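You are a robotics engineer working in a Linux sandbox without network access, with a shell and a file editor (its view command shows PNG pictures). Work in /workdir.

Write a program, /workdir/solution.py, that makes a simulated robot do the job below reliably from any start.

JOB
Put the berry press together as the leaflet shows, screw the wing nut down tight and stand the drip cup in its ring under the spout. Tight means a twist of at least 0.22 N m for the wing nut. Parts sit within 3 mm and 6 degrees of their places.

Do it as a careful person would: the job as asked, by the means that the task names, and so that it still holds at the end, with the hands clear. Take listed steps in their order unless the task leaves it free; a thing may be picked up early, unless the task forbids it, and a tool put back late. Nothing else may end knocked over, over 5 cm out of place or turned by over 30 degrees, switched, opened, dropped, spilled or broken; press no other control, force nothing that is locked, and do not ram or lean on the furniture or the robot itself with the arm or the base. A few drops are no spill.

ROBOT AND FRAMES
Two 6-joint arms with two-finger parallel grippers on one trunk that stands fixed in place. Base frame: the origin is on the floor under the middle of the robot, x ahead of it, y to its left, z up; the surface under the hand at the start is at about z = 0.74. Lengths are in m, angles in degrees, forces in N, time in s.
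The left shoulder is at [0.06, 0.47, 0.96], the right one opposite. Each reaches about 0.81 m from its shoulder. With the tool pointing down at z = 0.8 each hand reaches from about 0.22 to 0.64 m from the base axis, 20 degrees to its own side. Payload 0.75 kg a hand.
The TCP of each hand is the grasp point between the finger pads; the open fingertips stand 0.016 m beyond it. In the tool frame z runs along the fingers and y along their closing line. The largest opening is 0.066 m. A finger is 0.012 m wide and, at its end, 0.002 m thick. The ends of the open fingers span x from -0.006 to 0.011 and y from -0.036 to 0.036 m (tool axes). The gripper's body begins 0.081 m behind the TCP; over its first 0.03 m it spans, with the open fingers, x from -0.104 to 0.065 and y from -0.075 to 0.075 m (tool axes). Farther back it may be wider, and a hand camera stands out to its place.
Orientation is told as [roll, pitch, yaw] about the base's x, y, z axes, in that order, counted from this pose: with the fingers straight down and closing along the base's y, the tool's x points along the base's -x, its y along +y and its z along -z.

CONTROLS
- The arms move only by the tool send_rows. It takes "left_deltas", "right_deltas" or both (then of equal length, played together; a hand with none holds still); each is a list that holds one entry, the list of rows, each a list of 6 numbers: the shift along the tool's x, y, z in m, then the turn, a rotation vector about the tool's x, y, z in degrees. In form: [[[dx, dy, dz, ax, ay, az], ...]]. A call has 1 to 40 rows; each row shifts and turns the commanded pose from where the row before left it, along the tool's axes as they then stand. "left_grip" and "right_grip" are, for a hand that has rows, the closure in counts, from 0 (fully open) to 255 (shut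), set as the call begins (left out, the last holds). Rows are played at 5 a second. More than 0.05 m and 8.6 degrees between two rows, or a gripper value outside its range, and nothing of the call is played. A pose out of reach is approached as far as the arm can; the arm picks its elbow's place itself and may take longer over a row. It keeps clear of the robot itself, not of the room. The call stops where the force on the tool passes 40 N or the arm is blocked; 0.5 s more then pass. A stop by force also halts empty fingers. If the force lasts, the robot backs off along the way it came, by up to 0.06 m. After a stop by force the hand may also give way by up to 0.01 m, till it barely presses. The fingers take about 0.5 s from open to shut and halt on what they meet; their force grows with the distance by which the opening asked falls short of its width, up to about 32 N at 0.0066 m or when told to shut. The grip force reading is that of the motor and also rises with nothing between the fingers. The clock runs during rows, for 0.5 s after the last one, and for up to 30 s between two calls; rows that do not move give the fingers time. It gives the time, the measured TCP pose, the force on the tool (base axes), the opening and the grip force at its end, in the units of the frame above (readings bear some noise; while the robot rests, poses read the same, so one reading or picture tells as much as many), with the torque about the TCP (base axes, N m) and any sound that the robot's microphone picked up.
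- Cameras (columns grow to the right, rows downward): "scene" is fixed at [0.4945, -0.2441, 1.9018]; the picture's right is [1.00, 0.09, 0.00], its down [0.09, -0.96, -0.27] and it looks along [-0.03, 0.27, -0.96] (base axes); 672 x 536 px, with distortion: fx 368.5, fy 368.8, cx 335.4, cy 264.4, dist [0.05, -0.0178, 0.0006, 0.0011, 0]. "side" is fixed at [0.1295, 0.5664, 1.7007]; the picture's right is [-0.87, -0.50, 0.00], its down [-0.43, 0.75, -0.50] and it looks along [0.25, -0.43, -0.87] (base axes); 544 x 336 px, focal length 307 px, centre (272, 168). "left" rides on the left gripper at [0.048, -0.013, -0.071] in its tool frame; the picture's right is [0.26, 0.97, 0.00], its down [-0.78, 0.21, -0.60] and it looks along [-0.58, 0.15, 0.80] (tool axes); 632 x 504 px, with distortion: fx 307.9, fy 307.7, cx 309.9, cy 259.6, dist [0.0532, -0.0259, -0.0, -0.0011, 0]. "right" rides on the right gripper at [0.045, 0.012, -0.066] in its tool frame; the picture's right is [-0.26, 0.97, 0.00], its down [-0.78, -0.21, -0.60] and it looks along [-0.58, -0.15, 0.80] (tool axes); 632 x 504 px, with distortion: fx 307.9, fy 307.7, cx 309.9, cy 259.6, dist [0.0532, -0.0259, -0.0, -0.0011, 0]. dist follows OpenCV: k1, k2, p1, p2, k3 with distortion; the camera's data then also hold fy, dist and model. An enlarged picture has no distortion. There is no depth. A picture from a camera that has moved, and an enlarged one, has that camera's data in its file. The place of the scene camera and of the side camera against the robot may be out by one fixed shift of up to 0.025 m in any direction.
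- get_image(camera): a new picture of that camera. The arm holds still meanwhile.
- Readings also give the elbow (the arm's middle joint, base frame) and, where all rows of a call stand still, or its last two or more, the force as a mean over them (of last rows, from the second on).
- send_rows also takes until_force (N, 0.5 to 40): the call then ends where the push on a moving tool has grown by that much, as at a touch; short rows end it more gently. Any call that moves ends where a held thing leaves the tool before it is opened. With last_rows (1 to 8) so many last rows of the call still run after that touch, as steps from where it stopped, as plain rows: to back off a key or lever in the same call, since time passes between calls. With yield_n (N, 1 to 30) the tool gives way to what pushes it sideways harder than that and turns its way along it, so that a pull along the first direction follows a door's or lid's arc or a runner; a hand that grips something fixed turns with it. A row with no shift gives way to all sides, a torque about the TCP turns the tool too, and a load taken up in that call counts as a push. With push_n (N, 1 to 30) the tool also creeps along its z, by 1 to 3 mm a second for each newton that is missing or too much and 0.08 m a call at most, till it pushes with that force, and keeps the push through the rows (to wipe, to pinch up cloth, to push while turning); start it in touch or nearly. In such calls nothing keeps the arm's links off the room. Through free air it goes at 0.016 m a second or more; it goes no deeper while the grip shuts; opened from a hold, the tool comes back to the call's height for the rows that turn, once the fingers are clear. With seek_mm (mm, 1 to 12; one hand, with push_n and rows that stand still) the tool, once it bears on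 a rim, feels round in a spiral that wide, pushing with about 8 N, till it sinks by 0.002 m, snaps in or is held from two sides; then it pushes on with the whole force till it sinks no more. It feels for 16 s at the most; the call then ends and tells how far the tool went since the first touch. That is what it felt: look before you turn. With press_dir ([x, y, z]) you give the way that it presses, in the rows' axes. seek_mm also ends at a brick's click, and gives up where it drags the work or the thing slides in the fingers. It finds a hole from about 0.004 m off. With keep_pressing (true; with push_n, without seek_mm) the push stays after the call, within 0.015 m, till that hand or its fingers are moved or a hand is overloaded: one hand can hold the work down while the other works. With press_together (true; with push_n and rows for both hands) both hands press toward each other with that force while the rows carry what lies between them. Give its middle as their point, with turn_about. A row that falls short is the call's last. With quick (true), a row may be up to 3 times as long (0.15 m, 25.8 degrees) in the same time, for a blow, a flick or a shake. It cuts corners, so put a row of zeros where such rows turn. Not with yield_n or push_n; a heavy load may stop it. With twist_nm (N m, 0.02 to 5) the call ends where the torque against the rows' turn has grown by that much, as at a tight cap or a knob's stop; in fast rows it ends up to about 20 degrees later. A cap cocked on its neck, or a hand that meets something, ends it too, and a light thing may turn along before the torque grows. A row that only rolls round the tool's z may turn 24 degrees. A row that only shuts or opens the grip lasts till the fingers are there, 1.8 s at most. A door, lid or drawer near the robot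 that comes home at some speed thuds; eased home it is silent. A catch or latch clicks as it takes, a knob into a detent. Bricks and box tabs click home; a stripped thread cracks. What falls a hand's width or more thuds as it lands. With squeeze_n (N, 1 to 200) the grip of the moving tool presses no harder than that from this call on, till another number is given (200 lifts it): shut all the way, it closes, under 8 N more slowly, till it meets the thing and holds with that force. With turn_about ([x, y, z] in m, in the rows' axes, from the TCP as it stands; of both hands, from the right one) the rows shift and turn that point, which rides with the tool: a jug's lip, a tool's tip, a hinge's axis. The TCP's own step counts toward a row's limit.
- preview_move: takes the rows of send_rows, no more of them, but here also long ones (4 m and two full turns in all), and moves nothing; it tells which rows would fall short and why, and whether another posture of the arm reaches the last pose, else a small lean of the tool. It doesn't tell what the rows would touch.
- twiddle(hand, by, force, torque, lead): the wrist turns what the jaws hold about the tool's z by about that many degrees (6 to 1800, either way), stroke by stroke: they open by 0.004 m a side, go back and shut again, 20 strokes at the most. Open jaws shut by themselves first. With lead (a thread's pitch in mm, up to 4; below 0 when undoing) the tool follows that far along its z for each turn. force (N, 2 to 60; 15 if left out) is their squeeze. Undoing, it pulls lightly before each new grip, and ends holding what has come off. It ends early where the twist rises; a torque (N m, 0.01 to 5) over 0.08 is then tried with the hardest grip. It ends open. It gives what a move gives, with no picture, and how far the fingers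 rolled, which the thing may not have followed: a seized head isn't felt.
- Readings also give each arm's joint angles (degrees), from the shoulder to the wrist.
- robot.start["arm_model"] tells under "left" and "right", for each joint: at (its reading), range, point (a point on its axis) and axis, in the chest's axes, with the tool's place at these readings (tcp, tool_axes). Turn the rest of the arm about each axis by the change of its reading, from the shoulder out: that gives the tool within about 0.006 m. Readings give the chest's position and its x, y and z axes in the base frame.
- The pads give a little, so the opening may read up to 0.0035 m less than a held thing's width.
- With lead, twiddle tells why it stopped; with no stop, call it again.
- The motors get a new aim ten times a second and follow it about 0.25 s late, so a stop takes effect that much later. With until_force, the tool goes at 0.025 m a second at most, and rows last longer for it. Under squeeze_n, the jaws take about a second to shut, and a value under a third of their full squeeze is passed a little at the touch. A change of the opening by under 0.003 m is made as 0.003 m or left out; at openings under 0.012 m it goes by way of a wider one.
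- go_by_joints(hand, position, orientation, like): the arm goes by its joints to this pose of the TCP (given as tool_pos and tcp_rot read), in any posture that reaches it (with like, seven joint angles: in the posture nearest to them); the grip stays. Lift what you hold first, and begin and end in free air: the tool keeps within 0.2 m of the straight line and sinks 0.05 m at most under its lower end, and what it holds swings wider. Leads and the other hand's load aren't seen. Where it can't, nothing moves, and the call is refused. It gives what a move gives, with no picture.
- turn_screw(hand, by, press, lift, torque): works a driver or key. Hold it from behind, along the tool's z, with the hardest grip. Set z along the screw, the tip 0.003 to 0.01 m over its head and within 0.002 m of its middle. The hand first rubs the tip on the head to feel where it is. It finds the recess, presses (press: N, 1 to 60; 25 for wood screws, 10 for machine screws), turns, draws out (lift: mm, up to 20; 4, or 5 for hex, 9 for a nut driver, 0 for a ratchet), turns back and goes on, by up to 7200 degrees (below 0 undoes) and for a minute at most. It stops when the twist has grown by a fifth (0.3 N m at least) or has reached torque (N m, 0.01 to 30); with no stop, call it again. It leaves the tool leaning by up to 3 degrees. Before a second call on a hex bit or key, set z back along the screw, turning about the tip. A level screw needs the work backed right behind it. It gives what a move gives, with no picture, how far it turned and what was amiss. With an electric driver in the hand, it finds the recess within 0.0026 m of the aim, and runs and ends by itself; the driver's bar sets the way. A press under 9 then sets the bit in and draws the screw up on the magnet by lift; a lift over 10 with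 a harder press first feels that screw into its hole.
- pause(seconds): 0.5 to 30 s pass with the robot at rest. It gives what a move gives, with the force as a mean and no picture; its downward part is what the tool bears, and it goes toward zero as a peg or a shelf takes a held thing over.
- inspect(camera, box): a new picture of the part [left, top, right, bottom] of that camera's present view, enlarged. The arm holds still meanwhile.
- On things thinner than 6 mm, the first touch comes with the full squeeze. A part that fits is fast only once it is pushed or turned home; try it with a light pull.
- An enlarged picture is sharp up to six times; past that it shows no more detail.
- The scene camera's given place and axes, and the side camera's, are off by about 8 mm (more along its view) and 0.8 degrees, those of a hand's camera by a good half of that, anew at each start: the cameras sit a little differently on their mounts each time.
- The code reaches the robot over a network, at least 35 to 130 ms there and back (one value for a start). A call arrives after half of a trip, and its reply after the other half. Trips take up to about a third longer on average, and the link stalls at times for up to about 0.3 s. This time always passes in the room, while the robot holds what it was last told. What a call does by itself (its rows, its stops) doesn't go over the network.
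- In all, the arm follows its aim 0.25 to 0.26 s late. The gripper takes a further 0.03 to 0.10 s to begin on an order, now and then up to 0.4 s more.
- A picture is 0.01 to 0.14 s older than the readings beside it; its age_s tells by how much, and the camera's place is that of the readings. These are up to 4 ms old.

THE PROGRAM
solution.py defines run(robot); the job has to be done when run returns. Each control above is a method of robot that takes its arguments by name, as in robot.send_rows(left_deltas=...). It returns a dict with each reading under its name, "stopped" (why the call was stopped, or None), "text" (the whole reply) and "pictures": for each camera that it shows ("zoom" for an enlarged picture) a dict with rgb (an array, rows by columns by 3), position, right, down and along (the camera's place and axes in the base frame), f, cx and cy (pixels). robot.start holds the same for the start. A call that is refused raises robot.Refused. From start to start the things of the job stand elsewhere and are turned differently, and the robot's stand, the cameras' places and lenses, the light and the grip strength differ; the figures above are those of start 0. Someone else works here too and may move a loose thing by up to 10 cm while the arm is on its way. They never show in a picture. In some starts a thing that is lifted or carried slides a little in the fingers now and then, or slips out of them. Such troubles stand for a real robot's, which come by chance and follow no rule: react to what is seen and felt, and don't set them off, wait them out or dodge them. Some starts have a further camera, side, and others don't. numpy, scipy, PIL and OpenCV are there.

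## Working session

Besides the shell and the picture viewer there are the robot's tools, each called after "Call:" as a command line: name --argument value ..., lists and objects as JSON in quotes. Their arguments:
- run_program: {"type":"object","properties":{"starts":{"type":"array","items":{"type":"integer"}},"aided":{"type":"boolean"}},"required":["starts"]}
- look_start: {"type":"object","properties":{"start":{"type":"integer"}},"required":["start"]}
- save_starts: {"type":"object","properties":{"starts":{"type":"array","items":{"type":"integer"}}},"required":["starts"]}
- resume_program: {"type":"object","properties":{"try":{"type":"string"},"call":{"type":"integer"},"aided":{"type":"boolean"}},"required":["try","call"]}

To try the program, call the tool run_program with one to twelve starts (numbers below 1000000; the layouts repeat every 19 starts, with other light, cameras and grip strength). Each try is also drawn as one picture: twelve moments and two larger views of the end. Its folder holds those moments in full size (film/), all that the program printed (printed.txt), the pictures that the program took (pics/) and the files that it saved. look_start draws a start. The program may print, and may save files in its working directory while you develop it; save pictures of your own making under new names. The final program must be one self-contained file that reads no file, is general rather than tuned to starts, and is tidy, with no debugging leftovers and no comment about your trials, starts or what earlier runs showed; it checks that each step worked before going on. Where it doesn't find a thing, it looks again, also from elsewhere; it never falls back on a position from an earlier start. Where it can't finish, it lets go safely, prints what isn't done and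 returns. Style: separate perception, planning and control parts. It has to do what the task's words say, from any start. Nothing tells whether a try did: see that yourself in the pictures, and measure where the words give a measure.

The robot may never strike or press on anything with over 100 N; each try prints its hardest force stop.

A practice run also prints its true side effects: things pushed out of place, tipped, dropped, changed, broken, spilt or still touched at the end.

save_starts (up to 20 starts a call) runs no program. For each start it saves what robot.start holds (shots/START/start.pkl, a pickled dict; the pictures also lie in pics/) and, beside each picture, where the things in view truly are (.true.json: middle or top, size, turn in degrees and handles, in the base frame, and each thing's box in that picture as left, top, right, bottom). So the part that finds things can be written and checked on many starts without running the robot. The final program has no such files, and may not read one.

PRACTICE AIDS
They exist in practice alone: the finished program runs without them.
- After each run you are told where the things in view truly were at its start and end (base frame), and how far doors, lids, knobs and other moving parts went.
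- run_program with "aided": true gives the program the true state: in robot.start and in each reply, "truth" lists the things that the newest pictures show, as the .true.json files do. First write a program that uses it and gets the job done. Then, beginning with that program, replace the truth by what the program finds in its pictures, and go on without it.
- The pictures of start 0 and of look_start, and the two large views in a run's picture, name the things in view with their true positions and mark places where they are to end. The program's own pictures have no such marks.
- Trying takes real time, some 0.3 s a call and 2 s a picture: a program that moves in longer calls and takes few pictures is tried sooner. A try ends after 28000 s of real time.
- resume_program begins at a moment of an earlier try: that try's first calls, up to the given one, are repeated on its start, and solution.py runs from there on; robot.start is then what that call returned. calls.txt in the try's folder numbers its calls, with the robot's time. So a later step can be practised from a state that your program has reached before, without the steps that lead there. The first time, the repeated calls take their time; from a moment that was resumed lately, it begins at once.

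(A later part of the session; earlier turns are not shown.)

View /tmp/v.jpg

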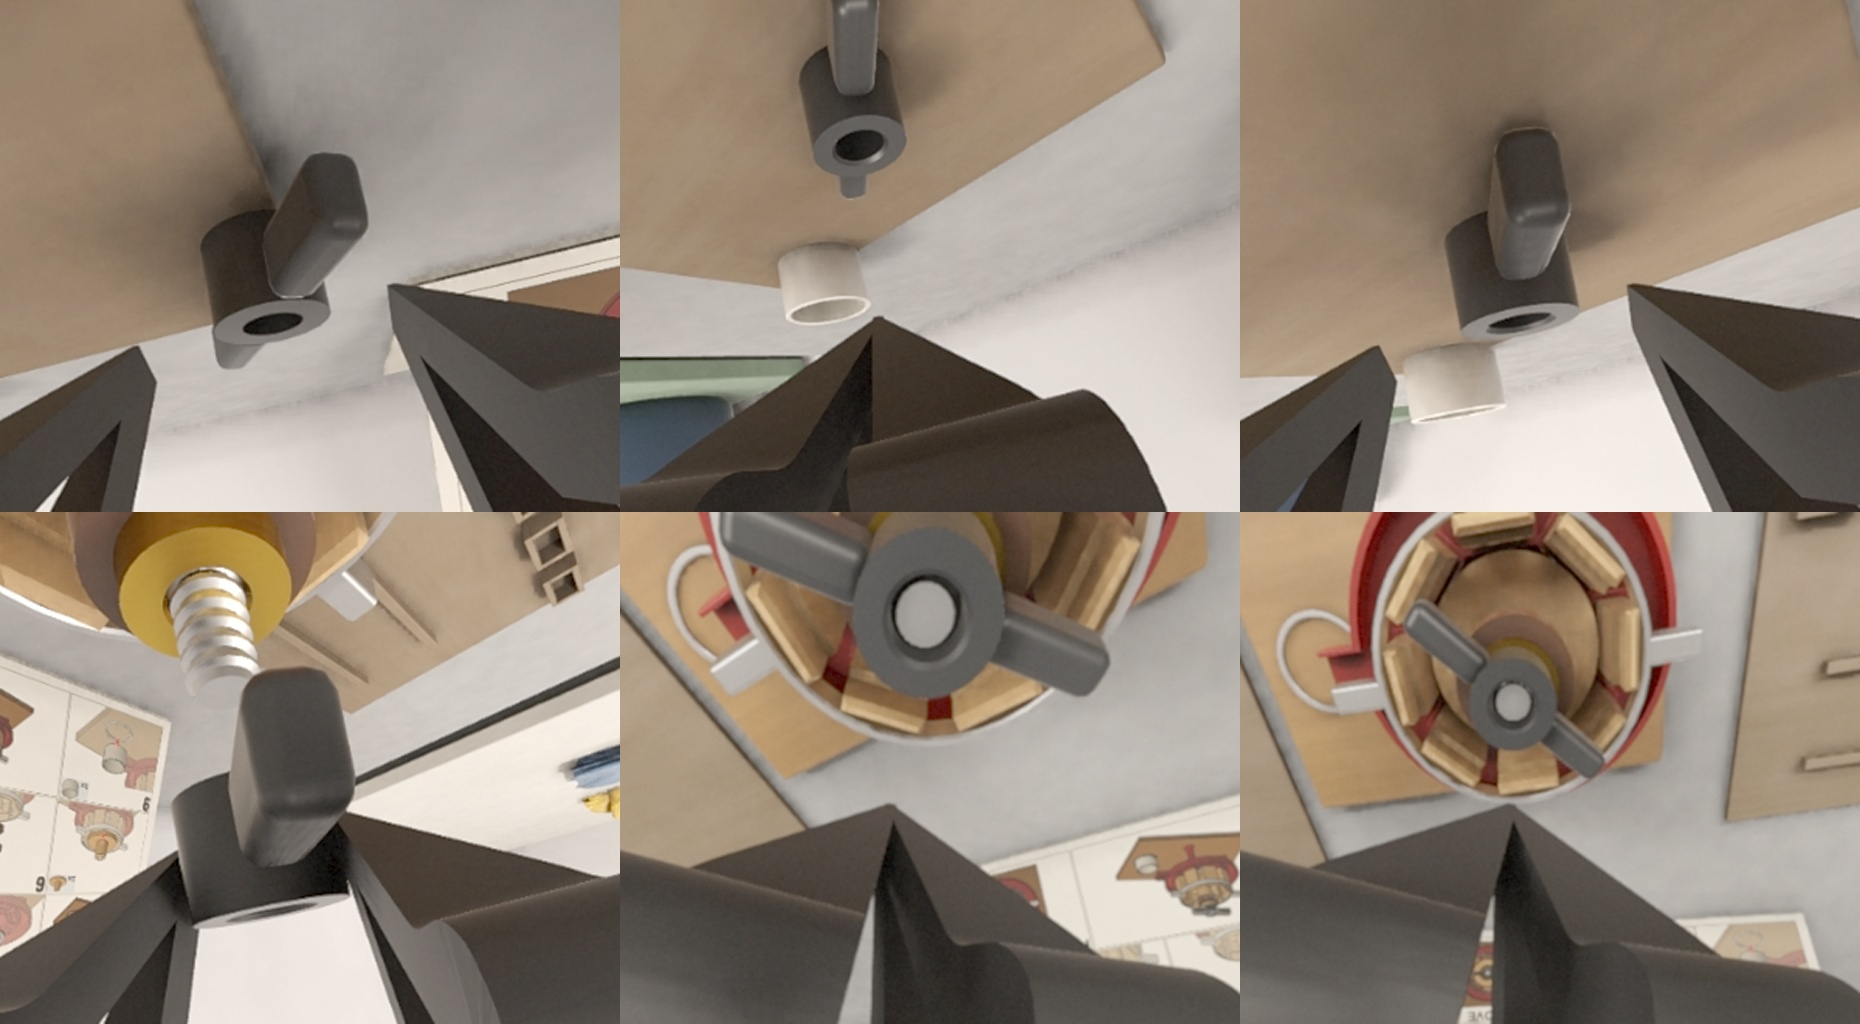

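```bash
cd /workdir; wc -l src/*; cat src/60_job.py
```

```text
    35 src/00_head.py
   263 src/10_geometry.py
    78 src/15_kinematics.py
   148 src/20_models.py
   373 src/30_vision.py
    28 src/32_mosaic.py
    46 src/35_calibration.py
   132 src/36_world.py
   149 src/37_detect.py
   239 src/38_eyes.py
    72 src/40_goals.py
   573 src/42_planner.py
   233 src/50_arm.py
   596 src/60_job.py
  2965 total
# ======================================================================================
# Control: the steps of the job
# ======================================================================================

PARKED = {"left": np.array([35, -30, 75, 0, 100, 0]) * DEG, "right": np.array([-35, -30, 75, 0, 100, 0]) * DEG}

# Twists of the wing nut in N m. The cranking arm feels them roughly, the wrist finely; 0.22 counts as tight.
SNUG_TWIST, SURE_TWIST, FULL_TWIST = 0.32, 0.35, 0.44

# With less grip in N, the hoop tips when a lug is held by its sides. Held firmly, it is let go this far over its
# seat, as the inner finger has no room beside a stave.
WEAK_GRIP, HOOP_FALL = 28, 13.5 * MM

SEARCH_POINTS = np.array([(x, y, TABLE_Z) for x, y in ((0.3, 0.1), (0.3, 0.45), (0.55, 0.5), (0.58, 0.2))])

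TRIAL_RADII = np.array([0, 0, 1, 1, 1.2, 1.4, 0, 1.6, 1.8, 2, 1, 2.2, 2.4, 2.6, 1.5, 2.8, 3, 3.2]) * MM


class Job:
    def __init__(self, robot):
        self.arms = {hand: Arm(robot, hand) for hand in HANDS}
        self.eyes = Eyes(robot)
        self.world, self.planner, self.active = None, None, None
        self.goals, self.tight, self.troubles, self.searched = [], False, [], {}

    def travel(self, arm, q):
        """Moves an arm through free air, once the other is out of the way."""
        if self.active is not arm:
            self.park()
        self.active = arm
        if np.isnan(q).any():
            raise Trouble(f"the {arm.name} arm cannot reach")
        arm.follow(self.planner.route(arm, q))

    def park(self):
        """Takes the working arm out of the way and out of the scene camera's view."""
        arm = self.active
        if arm is not None:
            if not arm.has_part():
                arm.held, end = None, self.planner.way_out(arm)
                if end is not None:
                    arm.through([end], free=False)
            arm.follow(self.planner.route(arm, PARKED[arm.name]))
            arm.anchor()
        self.active = None

    def prepare(self):
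        """Clears the view, surveys the table and measures the errors of both arms."""
        if self.world is None:
            for arm in self.arms.values():
                arm.follow([arm.q - np.array([0, 8, 0, 0, 0, 0]) * DEG, PARKED[arm.name]])
            self.eyes.survey()
            self.world = self.eyes.world
            self.planner = Planner(self.world, {hand: arm.kin for hand, arm in self.arms.items()})
        for arm in self.arms.values():
            arm.calibration = self.world.calibration
            self.calibrate(arm)
        for hand, arm in self.arms.items():
            arm.kin = self.planner.kinematics[hand] = arm.kin.with_limits(arm.offsets, arm.offsets)
        self.eyes.settle_survey()
        self.goals = [goal for step in leaflet_goals(self.world.press) for goal in self.planner.hardest_first(step)]
        return True

    def calibrate(self, arm):
        """Looks at the press from three different postures, and from more if it is hard to make out."""
        dish, visited, good = apply(self.world.press, DISH_FLOOR * Z), [], 0
        for distances in ((0.30, 0.26, 0.28), (0.24, 0.33)):
            looks = []
            for distance in distances:
                visited.append(self.planner.new_vantage(arm, dish, distance, visited))
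                self.travel(arm, visited[-1])
                looks.append((self.eyes.hand_view(arm), copy.copy(arm)))
            self.eyes.learn_mount(arm, [view for view, _ in looks])
            for view, then in looks:
                then.camera = arm.camera
                good += self.eyes.calibrate(then, view)
                log("offsets", arm.name, r1(arm.offsets, 1 / DEG), r1(then.q, 1 / DEG, 0))  #D
            if good >= 2:
                return
        raise Trouble(f"the {arm.name} hand's camera does not find the press")

    def approach(self, plan, parts):
        """Has a chain of holds planned for one of the parts, and goes over it with a hand near that part.

        Returns the chain, or None if there is none.
        """
        chain, planner = plan(parts), self.planner.stretched()
        for _ in range(4):
            if chain is None:
                break
            log("=====", describe(chain))  #D
            take = chain[0]
            arm, part, tool = self.arms[take.hand], take.site, take.tool(take.pose)
            self.travel(arm, planner.stand_off(arm, take))
            part.fresh = False
            self.eyes.see_part(arm, part, neighbours=True)
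            chain = plan([part], [arm.name], tool) or plan(parts)
            if chain and (chain[0].hand, chain[0].site) == (arm.name, part):
                take = chain[0]
                near = shifted(take.tool(take.pose), 1.2 * APPROACH * take.room)
                if (np.linalg.norm(step_between(tool, near)[3:]) > 25 * DEG
                        or planner.line_gap(arm, near, take.opening) < 2 * MM):
                    self.travel(arm, planner.stand_off(arm, take))
                log("chain", describe(chain))  #D
                return chain
        return None

    def reach(self, take, look):
        """Brings the fingers to just in front of a part, after a last look at it; returns the tool's pose on it."""
        arm, part = self.arms[take.hand], take.site
        relative = inverse(part.T) @ take.pose
        arm.set_opening(take.opening)
        arm.through([shifted(take.tool(take.pose), share * APPROACH * take.room) for share in (1.2, 1)], 20 * MM)
        tool = take.tool(look(arm, part) @ relative)
        check_truth(self, part, "near")  #D
        arm.through([shifted(tool, distance * MM * take.room) for distance in (30, 18)])
        arm.through([shifted(tool, 6 * MM * take.room)])
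        return tool

    def drag(self, hold):
        """Hooks a fingertip into a part and slides it along the table."""
        arm, part, shift = self.arms[hold.hand], hold.site, hold.lift[0]
        tool = self.reach(hold, self.eyes.see_part)
        hooked = shifted(tool, -HOOK_DEPTH * Z)
        log("drag from", r1(arm.miss(tool, FINGERTIP)), r1(arm.force, 1), r1(arm.q, 1 / DEG), r1(hold.lift[0]))  #D
        arm.through([tool, hooked], 4 * MM, free=False)
        log("hooked", r1(arm.miss(tool, FINGERTIP)), r1(arm.force, 1))  #D
        snap("hooked", self.eyes.hand_view(arm), [])  #D
        arm.through([shifted(hooked, shift)], 5 * MM, free=False)
        log("dragged", r1(arm.miss(shifted(tool, shift), FINGERTIP)), r1(arm.force, 1))  #D
        snap("dragged", self.eyes.hand_view(arm), [])  #D
        arm.through([shifted(tool, shift + APPROACH * Z)], free=False)
        before, part.T = part.middle, shifted(part.T, shift)
        self.survey(part.kind)
        if any(np.linalg.norm(other.middle - before) < 10 * MM for other in self.world.loose(part.kind)):
            raise Trouble(f"the {part.kind.name} has not followed the fingertips")

    def grip(self, take, look):
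        """Shuts the fingers on a part, after a last look at it; returns the tool's pose on it."""
        arm, part = self.arms[take.hand], take.site
        tool = self.reach(take, look)
        arm.through([tool], free=False)
        log("at part", r1(arm.pose[:3, :3].T @ arm.miss(tool, PAD)), r1(arm.torque, 1, 2), r1(arm.force, 1))  #D
        arm.close(part.kind, take.width)
        log("closed", r1([arm.opening, take.width]), r1(arm.torque, 1, 2), r1(arm.force, 1), arm.squeeze)  #D
        if not -4.5 * MM < arm.opening - take.width < 3 * MM:
            arm.release(take)
            self.world.letdowns.append(part)
            raise Trouble(f"the fingers did not close on the {part.kind.name}")
        return tool

    def pick(self, take):
        """Takes up a part."""
        arm, part = self.arms[take.hand], take.site
        part.T = take.pose
        tool = self.grip(take, self.eyes.see_part)
        arm.held, arm.take, arm.grasp = part, take, pinched(part, inverse(part.T) @ arm.pose, take.grasp)
        arm.through([shifted(tool, step) for step in take.lift], free=False)
        if part.kind is HOOP:
            self.check_grasp(arm, self.eyes.hand_view(arm))

    def check_grasp(self, arm, view):
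        """Looks at the held part; tells whether it can be made out. A hoop that has begun to tip will go on."""
        seen = self.eyes.see_held(arm, view)
        swivel = angle_between(arm.grasp[:3, 2], arm.take.grasp[:3, 2])
        if arm.held.kind is HOOP and swivel > (12 + 3 * len(self.troubles)) * DEG:
            snap("droop", view, [(arm.held.shape, arm.held_pose)])  #D
            raise Trouble("the hoop hangs down in the fingers")
        return seen

    def hoist(self, arm):
        arm.through([self.planner.raised(arm, arm.aimed_pose)], 20 * MM, free=False)

    def lay_back(self, arm):
        """Leaves the held part where it was taken. While it props the hand up, the hand draws away from its far end."""
        (first, *onward), away = self.planner.way_back(arm)
        self.travel(arm, arm.kin.solve(first))
        drawn = 0.0
        with contextlib.suppress(Trouble):
            for T in onward:
                arm.through([shifted(T, drawn * away)], 8 * MM, free=False)
                drawn += np.clip(2 * (arm.miss(arm.aimed_pose, PAD)[2] - 8 * MM), 0, 25 * MM)
                log("  lay", r1(arm.miss(arm.aimed_pose, PAD)), r1([drawn]), r1(arm.force, 1))  #D
        arm.release(arm.take)

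    def sight(self, arm, put):
        """Looks at the held part and the press; returns the part's seat as it appears to this arm."""
        for _ in range(2):
            view = self.eyes.hand_view(arm)
            held = self.check_grasp(arm, view)
            press = self.eyes.see_press(arm, view) if put.site.in_press else None
            keep_look(self, arm, view, press)  #D
            if press is None:
                return put.pose
            if held and press.quality > 0.5:
                return press.T @ inverse(self.world.press) @ put.pose
            if held and press.seen < 0.05:
                return put.pose
        raise Trouble(f"the {arm.held.kind.name} and its place cannot be made out")

    def hover(self, arm, put):
        """Carries the held part to the start of its approach; returns its seat as seen from there.

        The hoop may tip in the fingers, so it comes to the press from high above, after a look at it.
        """
        start = arm.holding_at(shifted(put.pose, put.site.approach[0]))
        if arm.held.kind is HOOP and put.site.in_press:
            self.hoist(arm)
            self.travel(arm, arm.kin.solve(self.planner.raised(arm, start)))
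            self.check_grasp(arm, self.eyes.hand_view(arm))
        self.travel(arm, arm.kin.solve(shifted(start, 8 * MM * Z)))
        arm.through([start])
        return self.sight(arm, put)

    def feel_in(self, arm, put, seat):
        """Tries spots round the seat, lightly, till the part passes the rim; returns the seat where it did."""
        entry, setbacks = put.site.entry, min(len(self.troubles), 3)
        for k, radius in enumerate(TRIAL_RADII):
            spot = shifted(seat, (1 + 0.25 * setbacks) * radius * turn((2.4 * k + len(self.troubles)) * Z) @ X)
            for height in (6, 3, 1) if k % 3 == 0 else (3, 1):
                arm.through([arm.holding_at(spot, entry + height * MM)])
            log("try", k, off(arm, seat))  #D
            if arm.lower(spot, max(entry - 11 * MM, -3 * MM)) < entry - min(6 * MM, 0.6 * entry):
                log("in", k, off(arm, seat))  #D
                return spot
            arm.through([arm.holding_at(spot, entry + (6 if k % 3 < 2 else 10) * MM)], 4 * MM, free=False)
            if k % 3 == 2:
                seat = self.sight(arm, put)
        raise Trouble(f"the {arm.held.kind.name} does not go in")

    def insert(self, arm, put, seat):
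        """Takes the held part from the start of its approach down onto its seat."""
        goal = put.site
        arm.through([arm.holding_at(shifted(seat, shift)) for shift in goal.approach[:-1]])
        arm.through([arm.holding_at(shifted(seat, goal.approach[-1]))])
        if arm.is_caught():
            raise Trouble(f"the {arm.name} hand is caught on the way to the {goal.kind.name}'s place")
        seat = self.sight(arm, put)
        checkpoint(self, goal.name, put=put, seat=seat)  #D
        if goal.in_press:
            seat = self.feel_in(arm, put, seat)
            for _ in range(6):
                before = arm.height_over(seat)
                if before < 9 * MM or arm.lower(seat, 4 * MM, 10 * MM) > before - 3 * MM:
                    break
        bottom = -3 * MM if goal.in_press else -24 * MM
        height = arm.lower(seat, bottom)
        log("down", off(arm, seat))  #D
        if goal.in_press and height > np.clip(goal.entry - 10 * MM, 7 * MM, 18 * MM):
            raise Trouble(f"the {goal.kind.name} does not go all the way down")
        if height < -15 * MM:
            raise Trouble(f"nothing bears the {goal.kind.name} there")
        if goal.kind is CUP and goal.in_press:
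            arm.centre(seat)
        else:
            arm.through([arm.holding_at(seat, max(height - 1 * MM, bottom))], free=False)

    def put(self, put, goal):
        """Leaves the held part where planned. If it has moved in the fingers, its way to the goal is planned anew."""
        arm = self.arms[put.hand]
        for _ in range(3):
            seat = self.hover(arm, put)
            slip = step_between(put.grasp @ frame(PAD), arm.grasp @ frame(PAD))
            log("slip", rs(slip))  #D
            if np.linalg.norm(slip[:3]) < 4 * MM and np.linalg.norm(slip[3:]) < 5 * DEG:
                break
            planned, put = put, self.planner.plan_held(arm, goal, put.site is goal) or put
            log("anew", describe([put]))  #D
            if put is planned:
                break
        else:
            seat = self.hover(arm, put)
        try:
            self.insert(arm, put, seat)
        except Trouble:
            if goal.kind is not HOOP:
                arm.through([arm.holding_at(shifted(seat, shift)) for shift in put.site.approach[::-1]], free=False)
            raise
        self.let_go(arm, put)

    def let_go(self, arm, put):
        part, goal = arm.held, put.site
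        settled = shifted(put.pose, -goal.fall * Z)
        part.T = settled if goal.in_press else self.world.rest(part.kind, arm.held_pose, 9 * Z)
        part.placed, part.fresh, goal.part = goal.in_press, False, part
        log("release", off(arm, put.pose), r1(apply(arm.grasp, FINGERTIP)))  #D
        arm.release(put)
        if not goal.in_press:
            return
        seat, step = self.eyes.see_seated(arm, part)
< truncated lines 307-314 >
        """Grips the part that has just been let go, where it is seen, and takes it back along its approach."""
        goal, tool = put.site, arm.holding_at(pose)
        arm.through([shifted(tool, 8 * MM * put.room)])
        arm.through([tool], free=False)
        arm.close(goal.kind, put.width)
        arm.held, goal.part = goal.part, None
        arm.held.placed = False
        arm.through([shifted(tool, shift) for shift in goal.approach[::-1]], free=False)

    def inspect(self, arm, goal):
        """Looks from elsewhere at a part that was not seen to sit. If it turns up loose, its goal is open again."""
        part, visited = goal.part, [arm.q]
        for _ in range(2):
            visited.append(self.planner.new_vantage(arm, part.middle, 0.2, visited))
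            self.travel(arm, visited[-1])
            if sits(part.kind, self.eyes.see_seated(arm, part)[1]):
                return
        log("DOUBT", goal.name)  #D
        self.world.parts.remove(part)
        self.survey()
        if not self.world.lacks(part.kind):
            goal.part = None
            raise Trouble(f"the {part.kind.name} has not stayed in its place")
        goal.doubtful = True
        self.world.parts.append(part)

    def run_down(self, arm, crank, nut, look):
        """Cranks the nut down its thread till about a turn is left; returns its foot as it appears to this arm.

        The fingertips begin on the far side, and after each trouble behind the other wing.
        """
        T = look()
        angle = heading(T) + 90 * DEG
        angle += math.pi * (len(self.troubles) + (np.dot([math.cos(angle), math.sin(angle), 0], crank.slant) < 0))
        for rise in (40, 22, 0):
            arm.through([crank.tool(T[:3, 3] + rise * MM * Z, angle)], free=rise > 0)
        for _ in range(14):
            turns = min((nut.T[2, 3] - self.world.press[2, 3] - STACK_TOP - 2.2 * MM) / PITCH, 1)
            if turns < 0.1:
                return T[:3, 3]
            shares = np.linspace(0, turns, math.ceil(36 * turns) + 1)[1:]
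            arm.through([crank.tool(T[:3, 3] - share * PITCH * Z, angle - share * 2 * math.pi) for share in shares],
                        10 * MM, free=False)
            if turns < 1:
                return T[:3, 3] - turns * PITCH * Z
            T = look()
            if abs(wrap(angle - 12 * DEG - heading(T), math.pi)) > 35 * DEG:
                raise Trouble("the wing nut has not followed the fingertips")
        raise Trouble("the wing nut does not go down its thread")

    def draw_snug(self, arm, crank, foot, friction):
        """Pushes the wing on in short steps, each from where the fingertips have got to, till the nut resists."""
        bias, swing = friction
        twist, spun, before = 0.0, 0.0, apply(arm.pose, crank.contact) - foot
        for _ in range(110):
            lever_arm = apply(arm.pose, crank.contact) - foot
            angle, radius = math.atan2(lever_arm[1], lever_arm[0]), np.linalg.norm(lever_arm[:2])
            ahead = np.array([math.sin(angle), -math.cos(angle), 0])
            twist = radius * ((bias - arm.force) @ ahead - abs(swing @ ahead))
            spun, before = spun + (lever_arm - before) @ ahead / crank.RADIUS, lever_arm
            log("  draw", round(angle / DEG), round(spun / DEG), r1([radius, lever_arm[2]]), "twist", round(twist, 2), r1(arm.force, 1), r1(arm.miss(arm.aimed_pose, FINGERTIP)))  #D
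            if twist > SNUG_TWIST:
                return
            stray = crank.point(foot - Z * PITCH * min(spun / (2 * math.pi), 1), angle) - foot - lever_arm
            lag = arm.miss(arm.aimed_pose, FINGERTIP)
            if stray[2] < -7 * MM or lag[2] > 26 * MM:
                raise Trouble("the fingertips ride up on the wing nut")
            if spun > 2.2 * 2 * math.pi or np.linalg.norm(lag) > 88 * MM:
                break
            stride = 6.5 * MM if twist < 0.15 else (6.5 - 3.5 * abs(unit(swing) @ ahead)) * MM
            arm.through([shifted(arm.aimed_pose, stride * ahead + 0.5 * stray)], free=False)
        raise Trouble("the wing nut does not get snug")

    def screw_down(self, nut):
        """Screws the nut down with the shut fingertips behind one of its wings."""
        crank = self.planner.crank(nut.T[:3, 3])
        arm = self.arms[crank.hand]
        over = crank.tool(nut.T[:3, 3] + 40 * MM * Z, math.atan2(*(nut.T[:3, 3] - arm.kin.shoulder)[1::-1]))
        self.travel(arm, arm.kin.solve(over))
        arm.set_opening(0)
        friction, look = arm.friction(), functools.partial(self.eyes.see_nut, arm, nut, [])
        try:
            self.draw_snug(arm, crank, self.run_down(arm, crank, nut, look), friction)
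        finally:
            eased = shifted(arm.pose, 4 * MM * unit(np.cross(Z, arm.pose[:3, 3] - nut.middle)))
            arm.through([eased], free=False)
            arm.through([shifted(eased, 40 * MM * Z), over], free=False)
        self.check_nut(arm, nut)
        return True

    def check_nut(self, arm, nut):
        """Sees that the nut has come down onto the washer, from elsewhere if it does not show."""
        visited = [arm.q]
        for _ in range(3):
            with contextlib.suppress(Trouble):
                self.eyes.see_nut(arm, nut, [])
                break
            visited.append(self.planner.new_vantage(arm, nut.middle, 0.2, visited))
            self.travel(arm, visited[-1])
        if nut.T[2, 3] - self.world.press[2, 3] > STACK_TOP + 4 * MM:
            raise Trouble("the wing nut is not down on the washer")

    def tighten(self, nut):
        """Grips the nut by its hub and turns it on by a stroke at most; tells whether the wrist has felt it tight."""
        planner, look = self.planner.stretched(), functools.partial(self.eyes.see_nut, press_fits=[])
        hold = planner.wring(nut)
        log("=====", describe([hold]), round(math.atan2(hold.grasp[1, 1], hold.grasp[0, 1]) % math.pi / DEG))  #D
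        arm, relative = self.arms[hold.hand], inverse(nut.T) @ hold.pose
        self.travel(arm, planner.stand_off(arm, hold))
        look(arm, nut)
        hold.pose = nut.T @ relative
        tool, twist = self.grip(hold, look), 0.0
        try:
            for angle in np.linspace(0, STROKE, 21)[1:]:
                arm.through([turned_about(tool, apply(tool, PAD), -angle * Z)], free=False)
                log("  wring", round(angle / DEG), round(-turn_vector(arm.pose[:3, :3] @ tool[:3, :3].T)[2] / DEG, 1), r1(arm.torque, 1, 2), round(arm.torque @ arm.pose[:3, 2] / arm.pose[2, 2], 2), r1(arm.force, 1), r1(arm.aimed_q - arm.q, 1 / DEG), round(arm.opening / MM, 1))  #D
                twist = max(twist, arm.twist())
                if twist > FULL_TWIST:
                    break
        finally:
            arm.through([arm.pose], free=False)
            arm.release(hold)
        self.check_nut(arm, nut)
        self.tight = twist > SURE_TWIST
        if self.tight:
            self.survey()
        return self.tight

    def next_goal(self, kind):
        return next(goal for goal in self.goals if goal.kind is kind and goal.part is None)

    def carry(self, parts, planner, away=()):
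        """Takes one of the parts one stage on its way; tells whether there was a way."""
        goal = self.next_goal(parts[0].kind)
        goal.stop_short(HOOP_FALL * planner.firm)
        chain = self.approach(functools.partial(planner.plan, goal, away=away), parts)
        if chain:
            self.pick(chain[0])
            self.put(chain[1], goal)
        return bool(chain)

    def pull(self, parts):
        """Drags one of the parts into reach; tells whether there was a way."""
        chain = self.approach(self.planner.drag, parts)
        if chain:
            self.drag(chain[0])
        return bool(chain)

    def fetch(self, parts, away=()):
        """Moves one of the parts on; tells whether there was a way. For a far one the arm stretches, or drags it."""
        means = [lambda: self.carry(parts, self.planner.stretched(), away), lambda: self.pull(parts)]
        if len(self.troubles) % 2:
            means.reverse()
        planners = [self.planner]
        if parts[0].kind is HOOP and (len(self.troubles) % 3 or self.is_weak()):
            firm = Planner(self.world, self.planner.kinematics, firm=True)
            planners = [firm, firm.stretched()] + planners
        return any(self.carry(parts, planner, away) for planner in planners) or any(attempt() for attempt in means)

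    def is_weak(self):
        return max(arm.strength for arm in self.arms.values()) < WEAK_GRIP

    def make_room(self, parts, goal):
        """Carries off a part that may be in the way; tells whether there was one."""
        others, points = self.planner.in_the_way(parts, goal)
        return any(self.carry([other], self.planner, points) for other in others[:4])

    def find(self, kind):
        """The loose parts of a kind. If none is known, looks again from above and then with the hands' cameras."""
        if not self.world.loose(kind):
            self.survey(kind)
        for arm, point in itertools.product(self.arms.values(), SEARCH_POINTS):
            if self.world.loose(kind):
                break
            with contextlib.suppress(Trouble):
                side, visited = np.sign(arm.kin.shoulder[1]), self.searched.setdefault((arm.name, *point), [])
                visited.append(self.planner.new_vantage(arm, point * [1, side, 1], 0.3, visited))
                self.travel(arm, visited[-1])
                arm.set_opening(FULL_OPENING)
                self.eyes.search(arm, kind)
        if not self.world.loose(kind):
            raise Missing(f"no {kind.name} is to be found")
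        return self.world.loose(kind)

    def advance(self, goal):
        """Makes one move toward a goal; tells whether it is met. A part that cannot be got may be a false sighting."""
        if goal.part is None:
            parts = self.find(goal.kind)
            if not (self.fetch(parts) or self.make_room(parts, goal)):
                self.world.letdowns += parts
                raise Missing(f"no {goal.kind.name} can be brought to its place")
        return goal.part is not None

    def look_ahead(self):
        """Gets a part out from behind the press while it can be reached; tells whether no more is to be done."""
        return not any(self.fetch([part], [self.world.press[:3, 3]]) for part in self.planner.shadowed(self.goals))

    def recover(self, direct):
        """Gets back to a known state: a held part is built in, or else put down and the table looked over again."""
        arm = self.active
        if arm is not None and arm.has_part():
            if arm.held.kind is HOOP and np.linalg.norm((arm.pose - self.world.press)[:2, 3]) < 0.2:
                self.hoist(arm)
            self.eyes.see_held(arm, self.eyes.hand_view(arm))
            goal = self.next_goal(arm.held.kind)
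            direct = direct and goal is next(other for other in self.goals if other.part is None)
            put = None if goal.kind is HOOP else self.planner.plan_held(arm, goal, direct)
            if put is None:
                self.lay_back(arm)
            else:
                self.put(put, goal)
            if goal.part is not None:
                return
        if self.world is not None:
            self.survey()

    def survey(self, wanted=None):
        """Clears the view and looks the table over again."""
        self.park()
        before = self.world.press
        self.eyes.survey(wanted)
        for goal in self.goals:
            goal.seat = self.world.press @ inverse(before) @ goal.seat

    def persist(self, name, step, tries):
        """Repeats a step till it tells that it is done, and recovers from trouble on the way."""
        self.troubles, upset = [], False
        for _ in range(tries):
            try:
                if upset:
                    self.recover(direct=len(self.troubles) % 2)
                upset = False
                if step():
                    return
            except (Trouble, np.linalg.LinAlgError) as trouble:
                print(f"{name}: {trouble}")
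                log("TROUBLE", name, trouble)  #D
                self.troubles, upset = self.troubles + [trouble], True
                if sum(isinstance(earlier, Missing) for earlier in self.troubles) == 4:
                    break
        raise Trouble(f"{name} did not work out")

    def assemble(self):
        self.persist("looking round", self.prepare, 3)
        checkpoint(self, "ready")  #D
        with contextlib.suppress(Trouble):
            self.persist("looking ahead", self.look_ahead, 8)
        for goal in self.goals:
            log("#####", goal.name)  #D
            self.persist(goal.name, functools.partial(self.advance, goal), 20)
            if goal.kind is NUT:
                checkpoint(self, "nut on")  #D
                for name, step, tries in (("screwing down", self.screw_down, 4), ("tightening", self.tighten, 16)):
                    with contextlib.suppress(Trouble):
                        self.persist(name, functools.partial(step, goal.part), tries)

    def finish(self):
        """Sets down what a hand still holds, takes the hands clear and tells what is not done."""
        for set_down in (lambda: self.recover(direct=False), lambda: self.lay_back(self.active)) * 2:
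            with contextlib.suppress(Trouble):
                if self.active is not None and self.active.has_part():
                    set_down()
        with contextlib.suppress(Trouble):
            self.park()
        undone = [goal.name for goal in self.goals if goal.part is None] if self.goals else ["all steps"]
        undone += ["tightening the wing nut"] * (not self.tight)
        unsure = [goal.name for goal in self.goals if goal.doubtful]
        if undone:
            print("Not done: " + ", ".join(undone))
        else:
            print("The press is together, the nut is tight, the cup is in its ring.")
        if unsure:
            print("Built in, but not seen to sit: " + ", ".join(unsure))


def sits(kind, step):
    """Whether a part that is seen this step from its seat, if it is seen at all, is in its place."""
    shift, lean = (2.7 * MM, 2.7 * DEG) if kind is CUP else (3.5 * MM, 4 * DEG)
    return (step is not None and np.linalg.norm(step[:2]) < shift and abs(step[2]) < 4 * MM
            and np.linalg.norm(step[3:]) < lean)


def pinched(part, touch, planned):
    """The tool's pose in a part's frame once the fingers have squared and centred the part between them."""
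    if part.kind.fold:
        touch = turned_about(touch, apply(touch, PAD), turn_vector(turn_between(touch[:3, 1], planned[:3, 1])))
    across = touch[:3, 1]
    return shifted(touch, across * (across @ (apply(planned, PAD) - apply(touch, PAD))))


def run(robot):
    job = Job(robot)
    try:
        job.assemble()
    except Trouble as trouble:
        print(f"Giving up: {trouble}")
    finally:
        job.finish()
```

```bash
cd /workdir; cat src/20_models.py src/36_world.py
```

```text
# ======================================================================================
# Models of the press, its parts and the gripper (sizes in mm, as the cameras see them)
# ======================================================================================

# The press frame lies on the table under the spindle, with x toward the spout.
POCKET_RADIUS, POCKET_TOP, DISH_FLOOR = 55 * MM, 88.3 * MM, 74 * MM
SPINDLE_TOP, RING_X, RING_FLOOR = 206.4 * MM, 132.8 * MM, 19.5 * MM
THREAD_START, STACK_TOP, PITCH = 198 * MM, 186 * MM, 2 * MM  # the way of the nut
SHOULDER = 60 * MM  # the height on a stave at which the hoop rests


def press_shape():
    red = [tube(85.5, 89.6, 79.3, 93)] + [box((88, 111.3), ys, (72.1, 85.8)) for ys in ((11.2, 13.8), (-13.8, -11.2))]
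    for k in range(8):
        red += [box(xs, ys, (73, 88.3), k * math.pi / 4)
                for xs, ys in (((44.65, 47.75), (-19.3, 19.3)), ((62.25, 65.35), (-19.3, 19.3)),
                               ((47.75, 62.25), (16.2, 19.3)), ((47.75, 62.25), (-19.3, -16.2)))]
    steel = [tube(0, 7.9, 119, 204), tube(0, 6.5, 202, 206.4), tube(28.1, 31.6, 17.8, 22.8, 132.8)]
    hidden = [tube(0, 85.5, 70, 74), tube(0, 8, 74, 120), box((80, 111), (-11, 11), (71, 73))]

    def keep(p):
        at_spout = (p[:, 0] > 80) & (p[:, 0] < 91) & (np.abs(p[:, 1]) < 16)
        return ~at_spout & (np.abs(p[:, 2] - 119) > 1) & (np.abs(p[:, 2] - 204) > 0.1)

    return Shape({"red": red, "steel": steel, "wood": [box((-104.1, 178.8), (-104, 104), (0, 17.8))], None: hidden},
                 4 * MM, keep)


PRESS = press_shape()
PRESS_BULK = Shape({None: [box((-104, 179), (-104, 104), (0, 18)), tube(0, 66, 18, 70), tube(0, 89, 68, 74),
                           tube(85, 90, 70, 93), tube(44.5, 68, 70, 88), box((85, 112), (-14, 14), (70, 86)),
                           tube(0, 8, 70, 206), tube(28, 31.6, 18, 23, 132.8)]})
PRESS_BODY = Shape({None: PRESS_BULK.solids[1:-1]})
RACK = Shape({"tray": [box((-127.5, 127.5), (-160.7, 160.7), (0, 8))]
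              + [box((-75.3, 75.3), (y - 4, y + 4), (8, 18)) for y in (43.7, 113.5)]
              + [box((x - 20.6, x + 20.6), (y - 11.8, y + 11.8), (8, 20))
                 for x in (-93.4, -31.1, 31.1, 93.4) for y in (-55.7, -125.9)]}, 6 * MM)
TRAY = Shape({"tray": [box((-124.7, 124.7), (-160.9, 160.9), (0, 8))], None: [tube(0, 13, 8, 16, 87, 5)]}, 6 * MM)
LEAFLET = Shape({"paper": [Block(np.array([(x, y + back, z) for x in (-210, 210) for y, z in ((0, 1), (150, 261))
                                           for back in (0, 4)]) * MM)],
                 None: [box((-210, 210), (4, 190), (0, 3))]}, 8 * MM, lambda p: p[:, 2] < 130)


def stave_shape():
    def block(*levels):
        return Block(np.array([(x * a, y * b, z) for a, b, z in levels for x in (-1, 1) for y in (-1, 1)]) * MM)
    return Shape({"wood": [block((6, 15, 0), (7, 16, 1.1), (7, 16, 60)),
                           block((3.05, 16, 59), (3.05, 16, 75), (1.05, 14, 78))]}, 2 * MM)


def barred(colour, ring, xs, half_width, zs):
    """A ring with two opposite bars along x."""
    bars = [box(np.multiply(xs, side), (-half_width, half_width), zs) for side in (-1, 1)]
    return Shape({colour: [ring] + bars}, 2.5 * MM)


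def circle(radius, z, count=12):
    angles = np.linspace(0, 2 * math.pi, count, endpoint=False)
    return np.c_[radius * np.cos(angles), radius * np.sin(angles), np.full(count, z)]


class Kind:
    """A sort of part. Its frame lies in the middle of its foot, with z up as it is built in.

    pinches lists where the finger pads may take it: (point in mm, closing direction in
    degrees or None for any, width in mm, extra cost). bore is the radius in mm of the hole at its
    top, by which it can be dragged. fold is its symmetry about z, 0 if round. leans are the ways
    in which it may lie.
    """

    def __init__(self, name, count, fold, shape, pinches, bore=0.0, leans=()):
        self.name, self.count, self.fold, self.shape, self.pinches = name, count, fold, shape, pinches
        self.turns = np.array([upright((0, 0, 0), yaw * DEG) for yaw in range(0, 360, 180 if fold else 15)])
        self.postures = [[turn(Z * yaw * DEG) for yaw in (range(0, 180, 12) if fold else [0])]]
        self.postures += [[turn(Z * yaw * DEG) @ turn(lean * DEG) for yaw in range(0, 360, 12)] for lean in leans]
        self.height = shape.corners[:, 2].max()
        self.hooks = circle((bore - 5) * MM, self.height, 12 if bore else 0)
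        self.radius = np.hypot(*shape.corners[:, :2].T).max()
        self.colour = shape.colours[0]
        self.points = np.vstack([shape.corners] + [solid.edges(9 * MM)[:, :3] for solid in shape.solids])


SIEVE = Kind("sieve disc", 1, 0, Shape({"steel": [tube(0, 42, 2.9, 3), tube(8.4, 13, 2.95, 22)]}, 2.5 * MM),
             [((0, 0, 15), None, 26, 0)], 8.4)
STAVE = Kind("stave", 8, 2, stave_shape(),
             [((0, 0, 52), 0, 14, 0), ((0, 0, 36), 0, 14, 0.3), ((0, 0, 72), 0, 6, 0.6), ((0, 0, 12), 0, 14, 1.5),
              ((0, 0, 50), 90, 32, 1.0), ((0, 0, 32), 90, 32, 1.3), ((0, 0, 12), 90, 32, 1.8),
              ((0, 0, 68), 90, 32, 2.0)],
             leans=(90 * Y, 70 * Y, 50 * Y, 90 * X, 68 * X))
HOOP = Kind("hoop", 1, 2, barred("steel", tube(60.8, 64.5, 0, 13.6), (63, 87.7), 5.8, (1, 12.8)),
            [((x, 0, 8), 90, 12, 0) for x in (77, -77)]
            + [(turn(Z * yaw * DEG) @ (62.6, 0, 8), yaw, 3.7, 2.0) for yaw in (45, 90, 135, 225, 270, 315)])
FIRM_PINCHES = [((x, 0, 13.5), 0, 26.9, 0) for x in (74.2, -74.2)]  # along a lug, from inside the hoop to its end
LUGS = Shape({"steel": HOOP.shape.solids[1:]}, 2.5 * MM, lambda p: np.abs(p[:, 0]) > 66)
PLATE = Kind("press plate", 1, 0, Shape({"wood": [tube(0, 44, 0, 14), tube(8.5, 17, 13, 60)]}, 2.5 * MM),
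             [((0, 0, 50), None, 34, 0)], 8.5)
SPACER = Kind("spacer block", 2, 0, Shape({"brown": [tube(9, 25, 0, 11)]}, 2 * MM), [((0, 0, 8.5), None, 50, 0)], 9)
WASHER = Kind("thrust washer", 1, 0, Shape({"brass": [tube(8.8, 18, 0, 8)]}, 2 * MM), [((0, 0, 7), None, 36, 0)], 8.8)
NUT = Kind("wing nut", 1, 2, barred("black", tube(8.4, 16, 0, 24), (14, 45), 5.1, (7.7, 22.5)),
           [((0, 0, 15), 90 + askew, 32, (askew / 50) ** 2) for askew in (0, 15, -15, 30, -30, 42, -42)]
           + [((x, 0, 15), 90, 10.2, 1.0) for x in (33, -33)], 8.4)
CUP = Kind("drip cup", 1, 0, Shape({"pale": [tube(23.8, 27, 1.8, 33.5), tube(0, 25, 0, 3)]}, 2.5 * MM),
           [((0, 0, 24), None, 54, 0), ((25.4, 0, 29), 0, 3.2, 5.0)])
KINDS = (PLATE, SIEVE, CUP, SPACER, WASHER, NUT, HOOP, STAVE)  # those that are easiest to tell come first

# The gripper, in the tool frame. PAD is the middle of the patch that holds a part.
PAD, FINGERTIP = np.array([3.5, 0, 9]) * MM, np.array([3.6, 0, 16]) * MM
FULL_OPENING, FOREARM_RADIUS = 66 * MM, 38 * MM
BULGES = np.array([(53, 0, -82), (-104, 0, -116), (0, 66, -88), (0, -66, -88)]) * MM


def finger_blocks(opening, side):
    """The wedge at the end of a finger and the thick part behind it."""
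    def block(*levels):
        return Block(np.array([(x, side * (opening / MM / 2 + y), z) for xs, ys, z in levels
                               for x in xs for y in ys]) * MM)
    knee = ((-19.9, 18.9), (5.1, 24.5), -36)
    return (block(((-1.2, 8.5), (0, 1.7), 16), knee),
            block(knee, ((-27, 29), (6, 26.5), -44), ((-27, 29), (7, 26.5), -74)))


@functools.lru_cache(maxsize=64)
def fingers(opening_mm):
    """Both fingers at an opening, for finding them in a picture and for what they hide."""
    wedges, stems = zip(*(finger_blocks(opening_mm * MM, side) for side in (-1, 1)))
    return Shape({"black": list(wedges), None: list(stems)}, 1.5 * MM, lambda p: p[:, 2] > -22)


@functools.lru_cache(maxsize=256)
def hand_balls(opening_mm):
    """Balls that stand for the whole hand in clearance checks: middles and radii."""
    def lattice(xs, ys, zs, radius):
        return [(*point, radius) for point in itertools.product(xs, ys, zs)]

    balls = []
    for z in (16, 12, 7, 1, -6, -14, -23, -33, -44, -56, -68):
        x0, x1, y0, y1 = (np.interp(-z, (-16, 36, 46, 74), values) for values in
                          ((-1.2, -19.9, -27, -27), (8.5, 18.9, 28, 28), (0, 5.1, 6, 7), (1.7, 24.5, 26, 26)))
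        radius = (16 - z) * 0.05
        ys = np.linspace(y0 + radius / 2, y1 - radius / 2, 2 if z > -10 else 3) + opening_mm / 2
        balls += lattice(np.linspace(x0 + radius / 2, x1 - radius / 2, 3 if z > -10 else 5), [*ys, *-ys], [z], radius)
    balls += lattice((-11, 11), np.linspace(-66, 66, 10), (-88,), 18)
    balls += lattice((-22, 22), (-12, 12), (-100, -122), 20)
    balls += lattice((34, 53), (-12, 12), (-82,), 17)
    balls += lattice((-58, -78, -98), (-12, 12), (-122,), 26)
    balls += lattice((0,), (0,), (-150, -175, -200), 42)
    balls = np.array(balls) * MM
    return balls[:, :3], balls[:, 3]
class Item:
    """A thing on the table: a fixture, or a part if it has a kind.

    A placed part is built in. A fresh one has been measured from close by.
    """

    def __init__(self, shape, T, kind=None):
        self.shape, self.T, self.kind = shape, T, kind
        self.placed = False
        self.fresh = False

    @property
    def middle(self):
        return apply(self.T, self.shape.middle)

    def distance(self, points):
        return self.shape.distance(apply(inverse(self.T), points))


class World:
    """What is known of the things on the table. letdowns holds the parts that were not where they seemed to be."""

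    def __init__(self, calibration):
        self.calibration = calibration
        self.fixtures, self.parts, self.extent = [], [], np.zeros((0, 2))
        self.press_item = Item(PRESS_BULK, calibration.press)
        self.letdowns = []

    @property
    def press(self):
        return self.calibration.press

    def move_press(self, T):
        for part in self.parts:
            if part.placed:
                part.T = T @ inverse(self.press) @ part.T
        self.calibration.press = T

    def loose(self, kind):
        return [part for part in self.parts if part.kind is kind and not part.placed]

    def lacks(self, kind):
        return sum(part.kind is kind for part in self.parts) < kind.count

    def recall(self, parts):
        """Takes parts that are lacking to be where they were last, unless they have been missed there from close by."""
        for part in parts:
            free = all(other.distance(apply(part.T, part.kind.points)).min() > -3 * MM
                       and np.linalg.norm(other.middle - part.middle) > 20 * MM for other in self.parts)
            if free and self.lacks(part.kind) and part not in self.letdowns:
                part.fresh = False
                self.parts.append(part)

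    def items(self, without=()):
        self.press_item.T = self.press
        return [item for item in [self.press_item] + self.fixtures + self.parts if item not in without]

    def sights(self, without=()):
        """Shapes and poses of what may hide something."""
        return [(item.shape, item.T) for item in self.items(without)]

    def note_extent(self, points=np.zeros((0, 2))):
        """Whatever lies between things that stand on the table, or between points of it, is table too."""
        feet = [apply(item.T, item.shape.solids[0].corners) for item in self.items() if not item.placed]
        points = np.vstack([self.extent, points] + [foot[foot[:, 2] < TABLE_Z + 12 * MM, :2] for foot in feet])
        self.extent = points[ConvexHull(points).vertices]

    def on_table(self, points, margin=10 * MM):
        sides = ConvexHull(self.extent).equations
        return (points[:, :2] @ sides[:, :2].T + sides[:, 2]).max(1) < -margin

    def ground(self, points, slabs_only=False):
        """Height of the table, or of a low fixture on it, under each point."""
        levels = TABLE_Z + np.arange(0.5, 22) * MM
        probes = np.repeat(np.array(points, float)[..., None, :], len(levels), axis=-2)
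        probes[..., 2] = levels
        inside = np.any([solid.distance(apply(inverse(item.T), probes)) < 0 for item in self.items(self.parts)
                         for solid in item.shape.solids[:1 if slabs_only else None]], axis=0)
        return TABLE_Z + (inside * np.arange(1, len(levels) + 1)).max(-1) * MM

    def level_places(self, radius, cell=2 * MM):
        """Points, a centimetre apart, round which the table or a slab on it is level within a radius."""
        corner, heights = np.array([0.1, -0.62]), np.zeros((350, 620), np.uint8)
        solids = [apply(item.T, solid.corners) for item in self.items(self.parts) for solid in item.shape.solids]
        for corners in sorted(solids, key=lambda corners: corners[:, 2].max()):
            if corners[:, 2].min() < TABLE_Z + 25 * MM:
                outline = cv2.convexHull(np.int32((corners[:, 1::-1] - corner[::-1]) / cell))
                cv2.fillConvexPoly(heights, outline, round((corners[:, 2].max() - TABLE_Z) / MM) + 10)
        disc = cv2.getStructuringElement(cv2.MORPH_ELLIPSE, (2 * round(radius / cell) + 1,) * 2)
        level = (cv2.erode(heights, disc) == cv2.dilate(heights, disc)) & (heights < 35)
        points = np.c_[corner + 5 * cell * np.argwhere(level[::5, ::5]), np.zeros(level[::5, ::5].sum())]
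        points = points[self.on_table(points, radius)]
        points[:, 2] = self.ground(points)
        return points[points[:, 2] < self.ground(points, slabs_only=True) + MM]

    def rest(self, kind, T, eye):
        """The pose moved along the line of sight onto the ground, and tipped as the ground demands."""
        for _ in range(2):
            points, middle = apply(T, kind.points), apply(T, kind.shape.middle)
            if kind is STAVE or kind is WASHER:
                lowest = points[points[:, 2] < points[:, 2].min() + 3 * MM]
                gaps = lowest[:, 2] - np.percentile(self.ground(lowest, kind is STAVE), 65 if kind is STAVE else 95)
            else:
                gaps, arms = points[:, 2] - self.ground(points), np.c_[np.ones(len(points)), (points - middle)[:, :2]]
                plane = linprog([1, 0, 0], -arms, gaps, bounds=[(None, None), (-0.4, 0.4), (-0.4, 0.4)]).x
                T, gaps = turned_about(T, middle, [plane[2], -plane[1], 0]), gaps + arms[:, 1:] @ plane[1:]
            T = shifted(T, (middle - eye) / (eye[2] - middle[2]) * gaps.min())
        return T

    def misfit(self, kind, T):
        """How far a part that rests on the table or a slab seems to float over it, by errors of measuring."""
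        points = apply(T, kind.points)
        lowest = points[points[:, 2] < points[:, 2].min() + 3 * MM]
        gap = lowest[:, 2].min() - np.percentile(self.ground(lowest, slabs_only=True), 65)
        return gap if gap < 5 * MM else 0.0

    def levelled(self, kind, T):
        """The pose set upright, if it is nearly so and the ground bears the part all round; else the pose as it is."""
        if kind is None or angle_between(T[:3, 2], Z) > (8 if kind is STAVE else 25) * DEG:
            return T
        middle = apply(T, kind.shape.middle)
        level = turned_about(T, middle, turn_vector(turn_between(T[:3, 2], Z)))
        feet = apply(level, kind.points[kind.points[:, 2] < 4 * MM])
        heights = self.ground(feet, slabs_only=kind is STAVE)
        bearings = np.sort(np.arctan2(*(feet - middle)[heights > heights.max() - MM].T[1::-1]))
        return level if np.diff(np.r_[bearings, bearings[0] + 2 * math.pi]).max() < 160 * DEG else T

    def props_up(self, kind, T):
        """Whether anything stands near enough to the raised part of a leaning body to bear it."""
        points = apply(T, kind.points)
        points = points[points[:, 2] > points[:, 2].min() + 7 * MM]
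        return any(item.distance(points).min() < 6 * MM for item in self.items())
```

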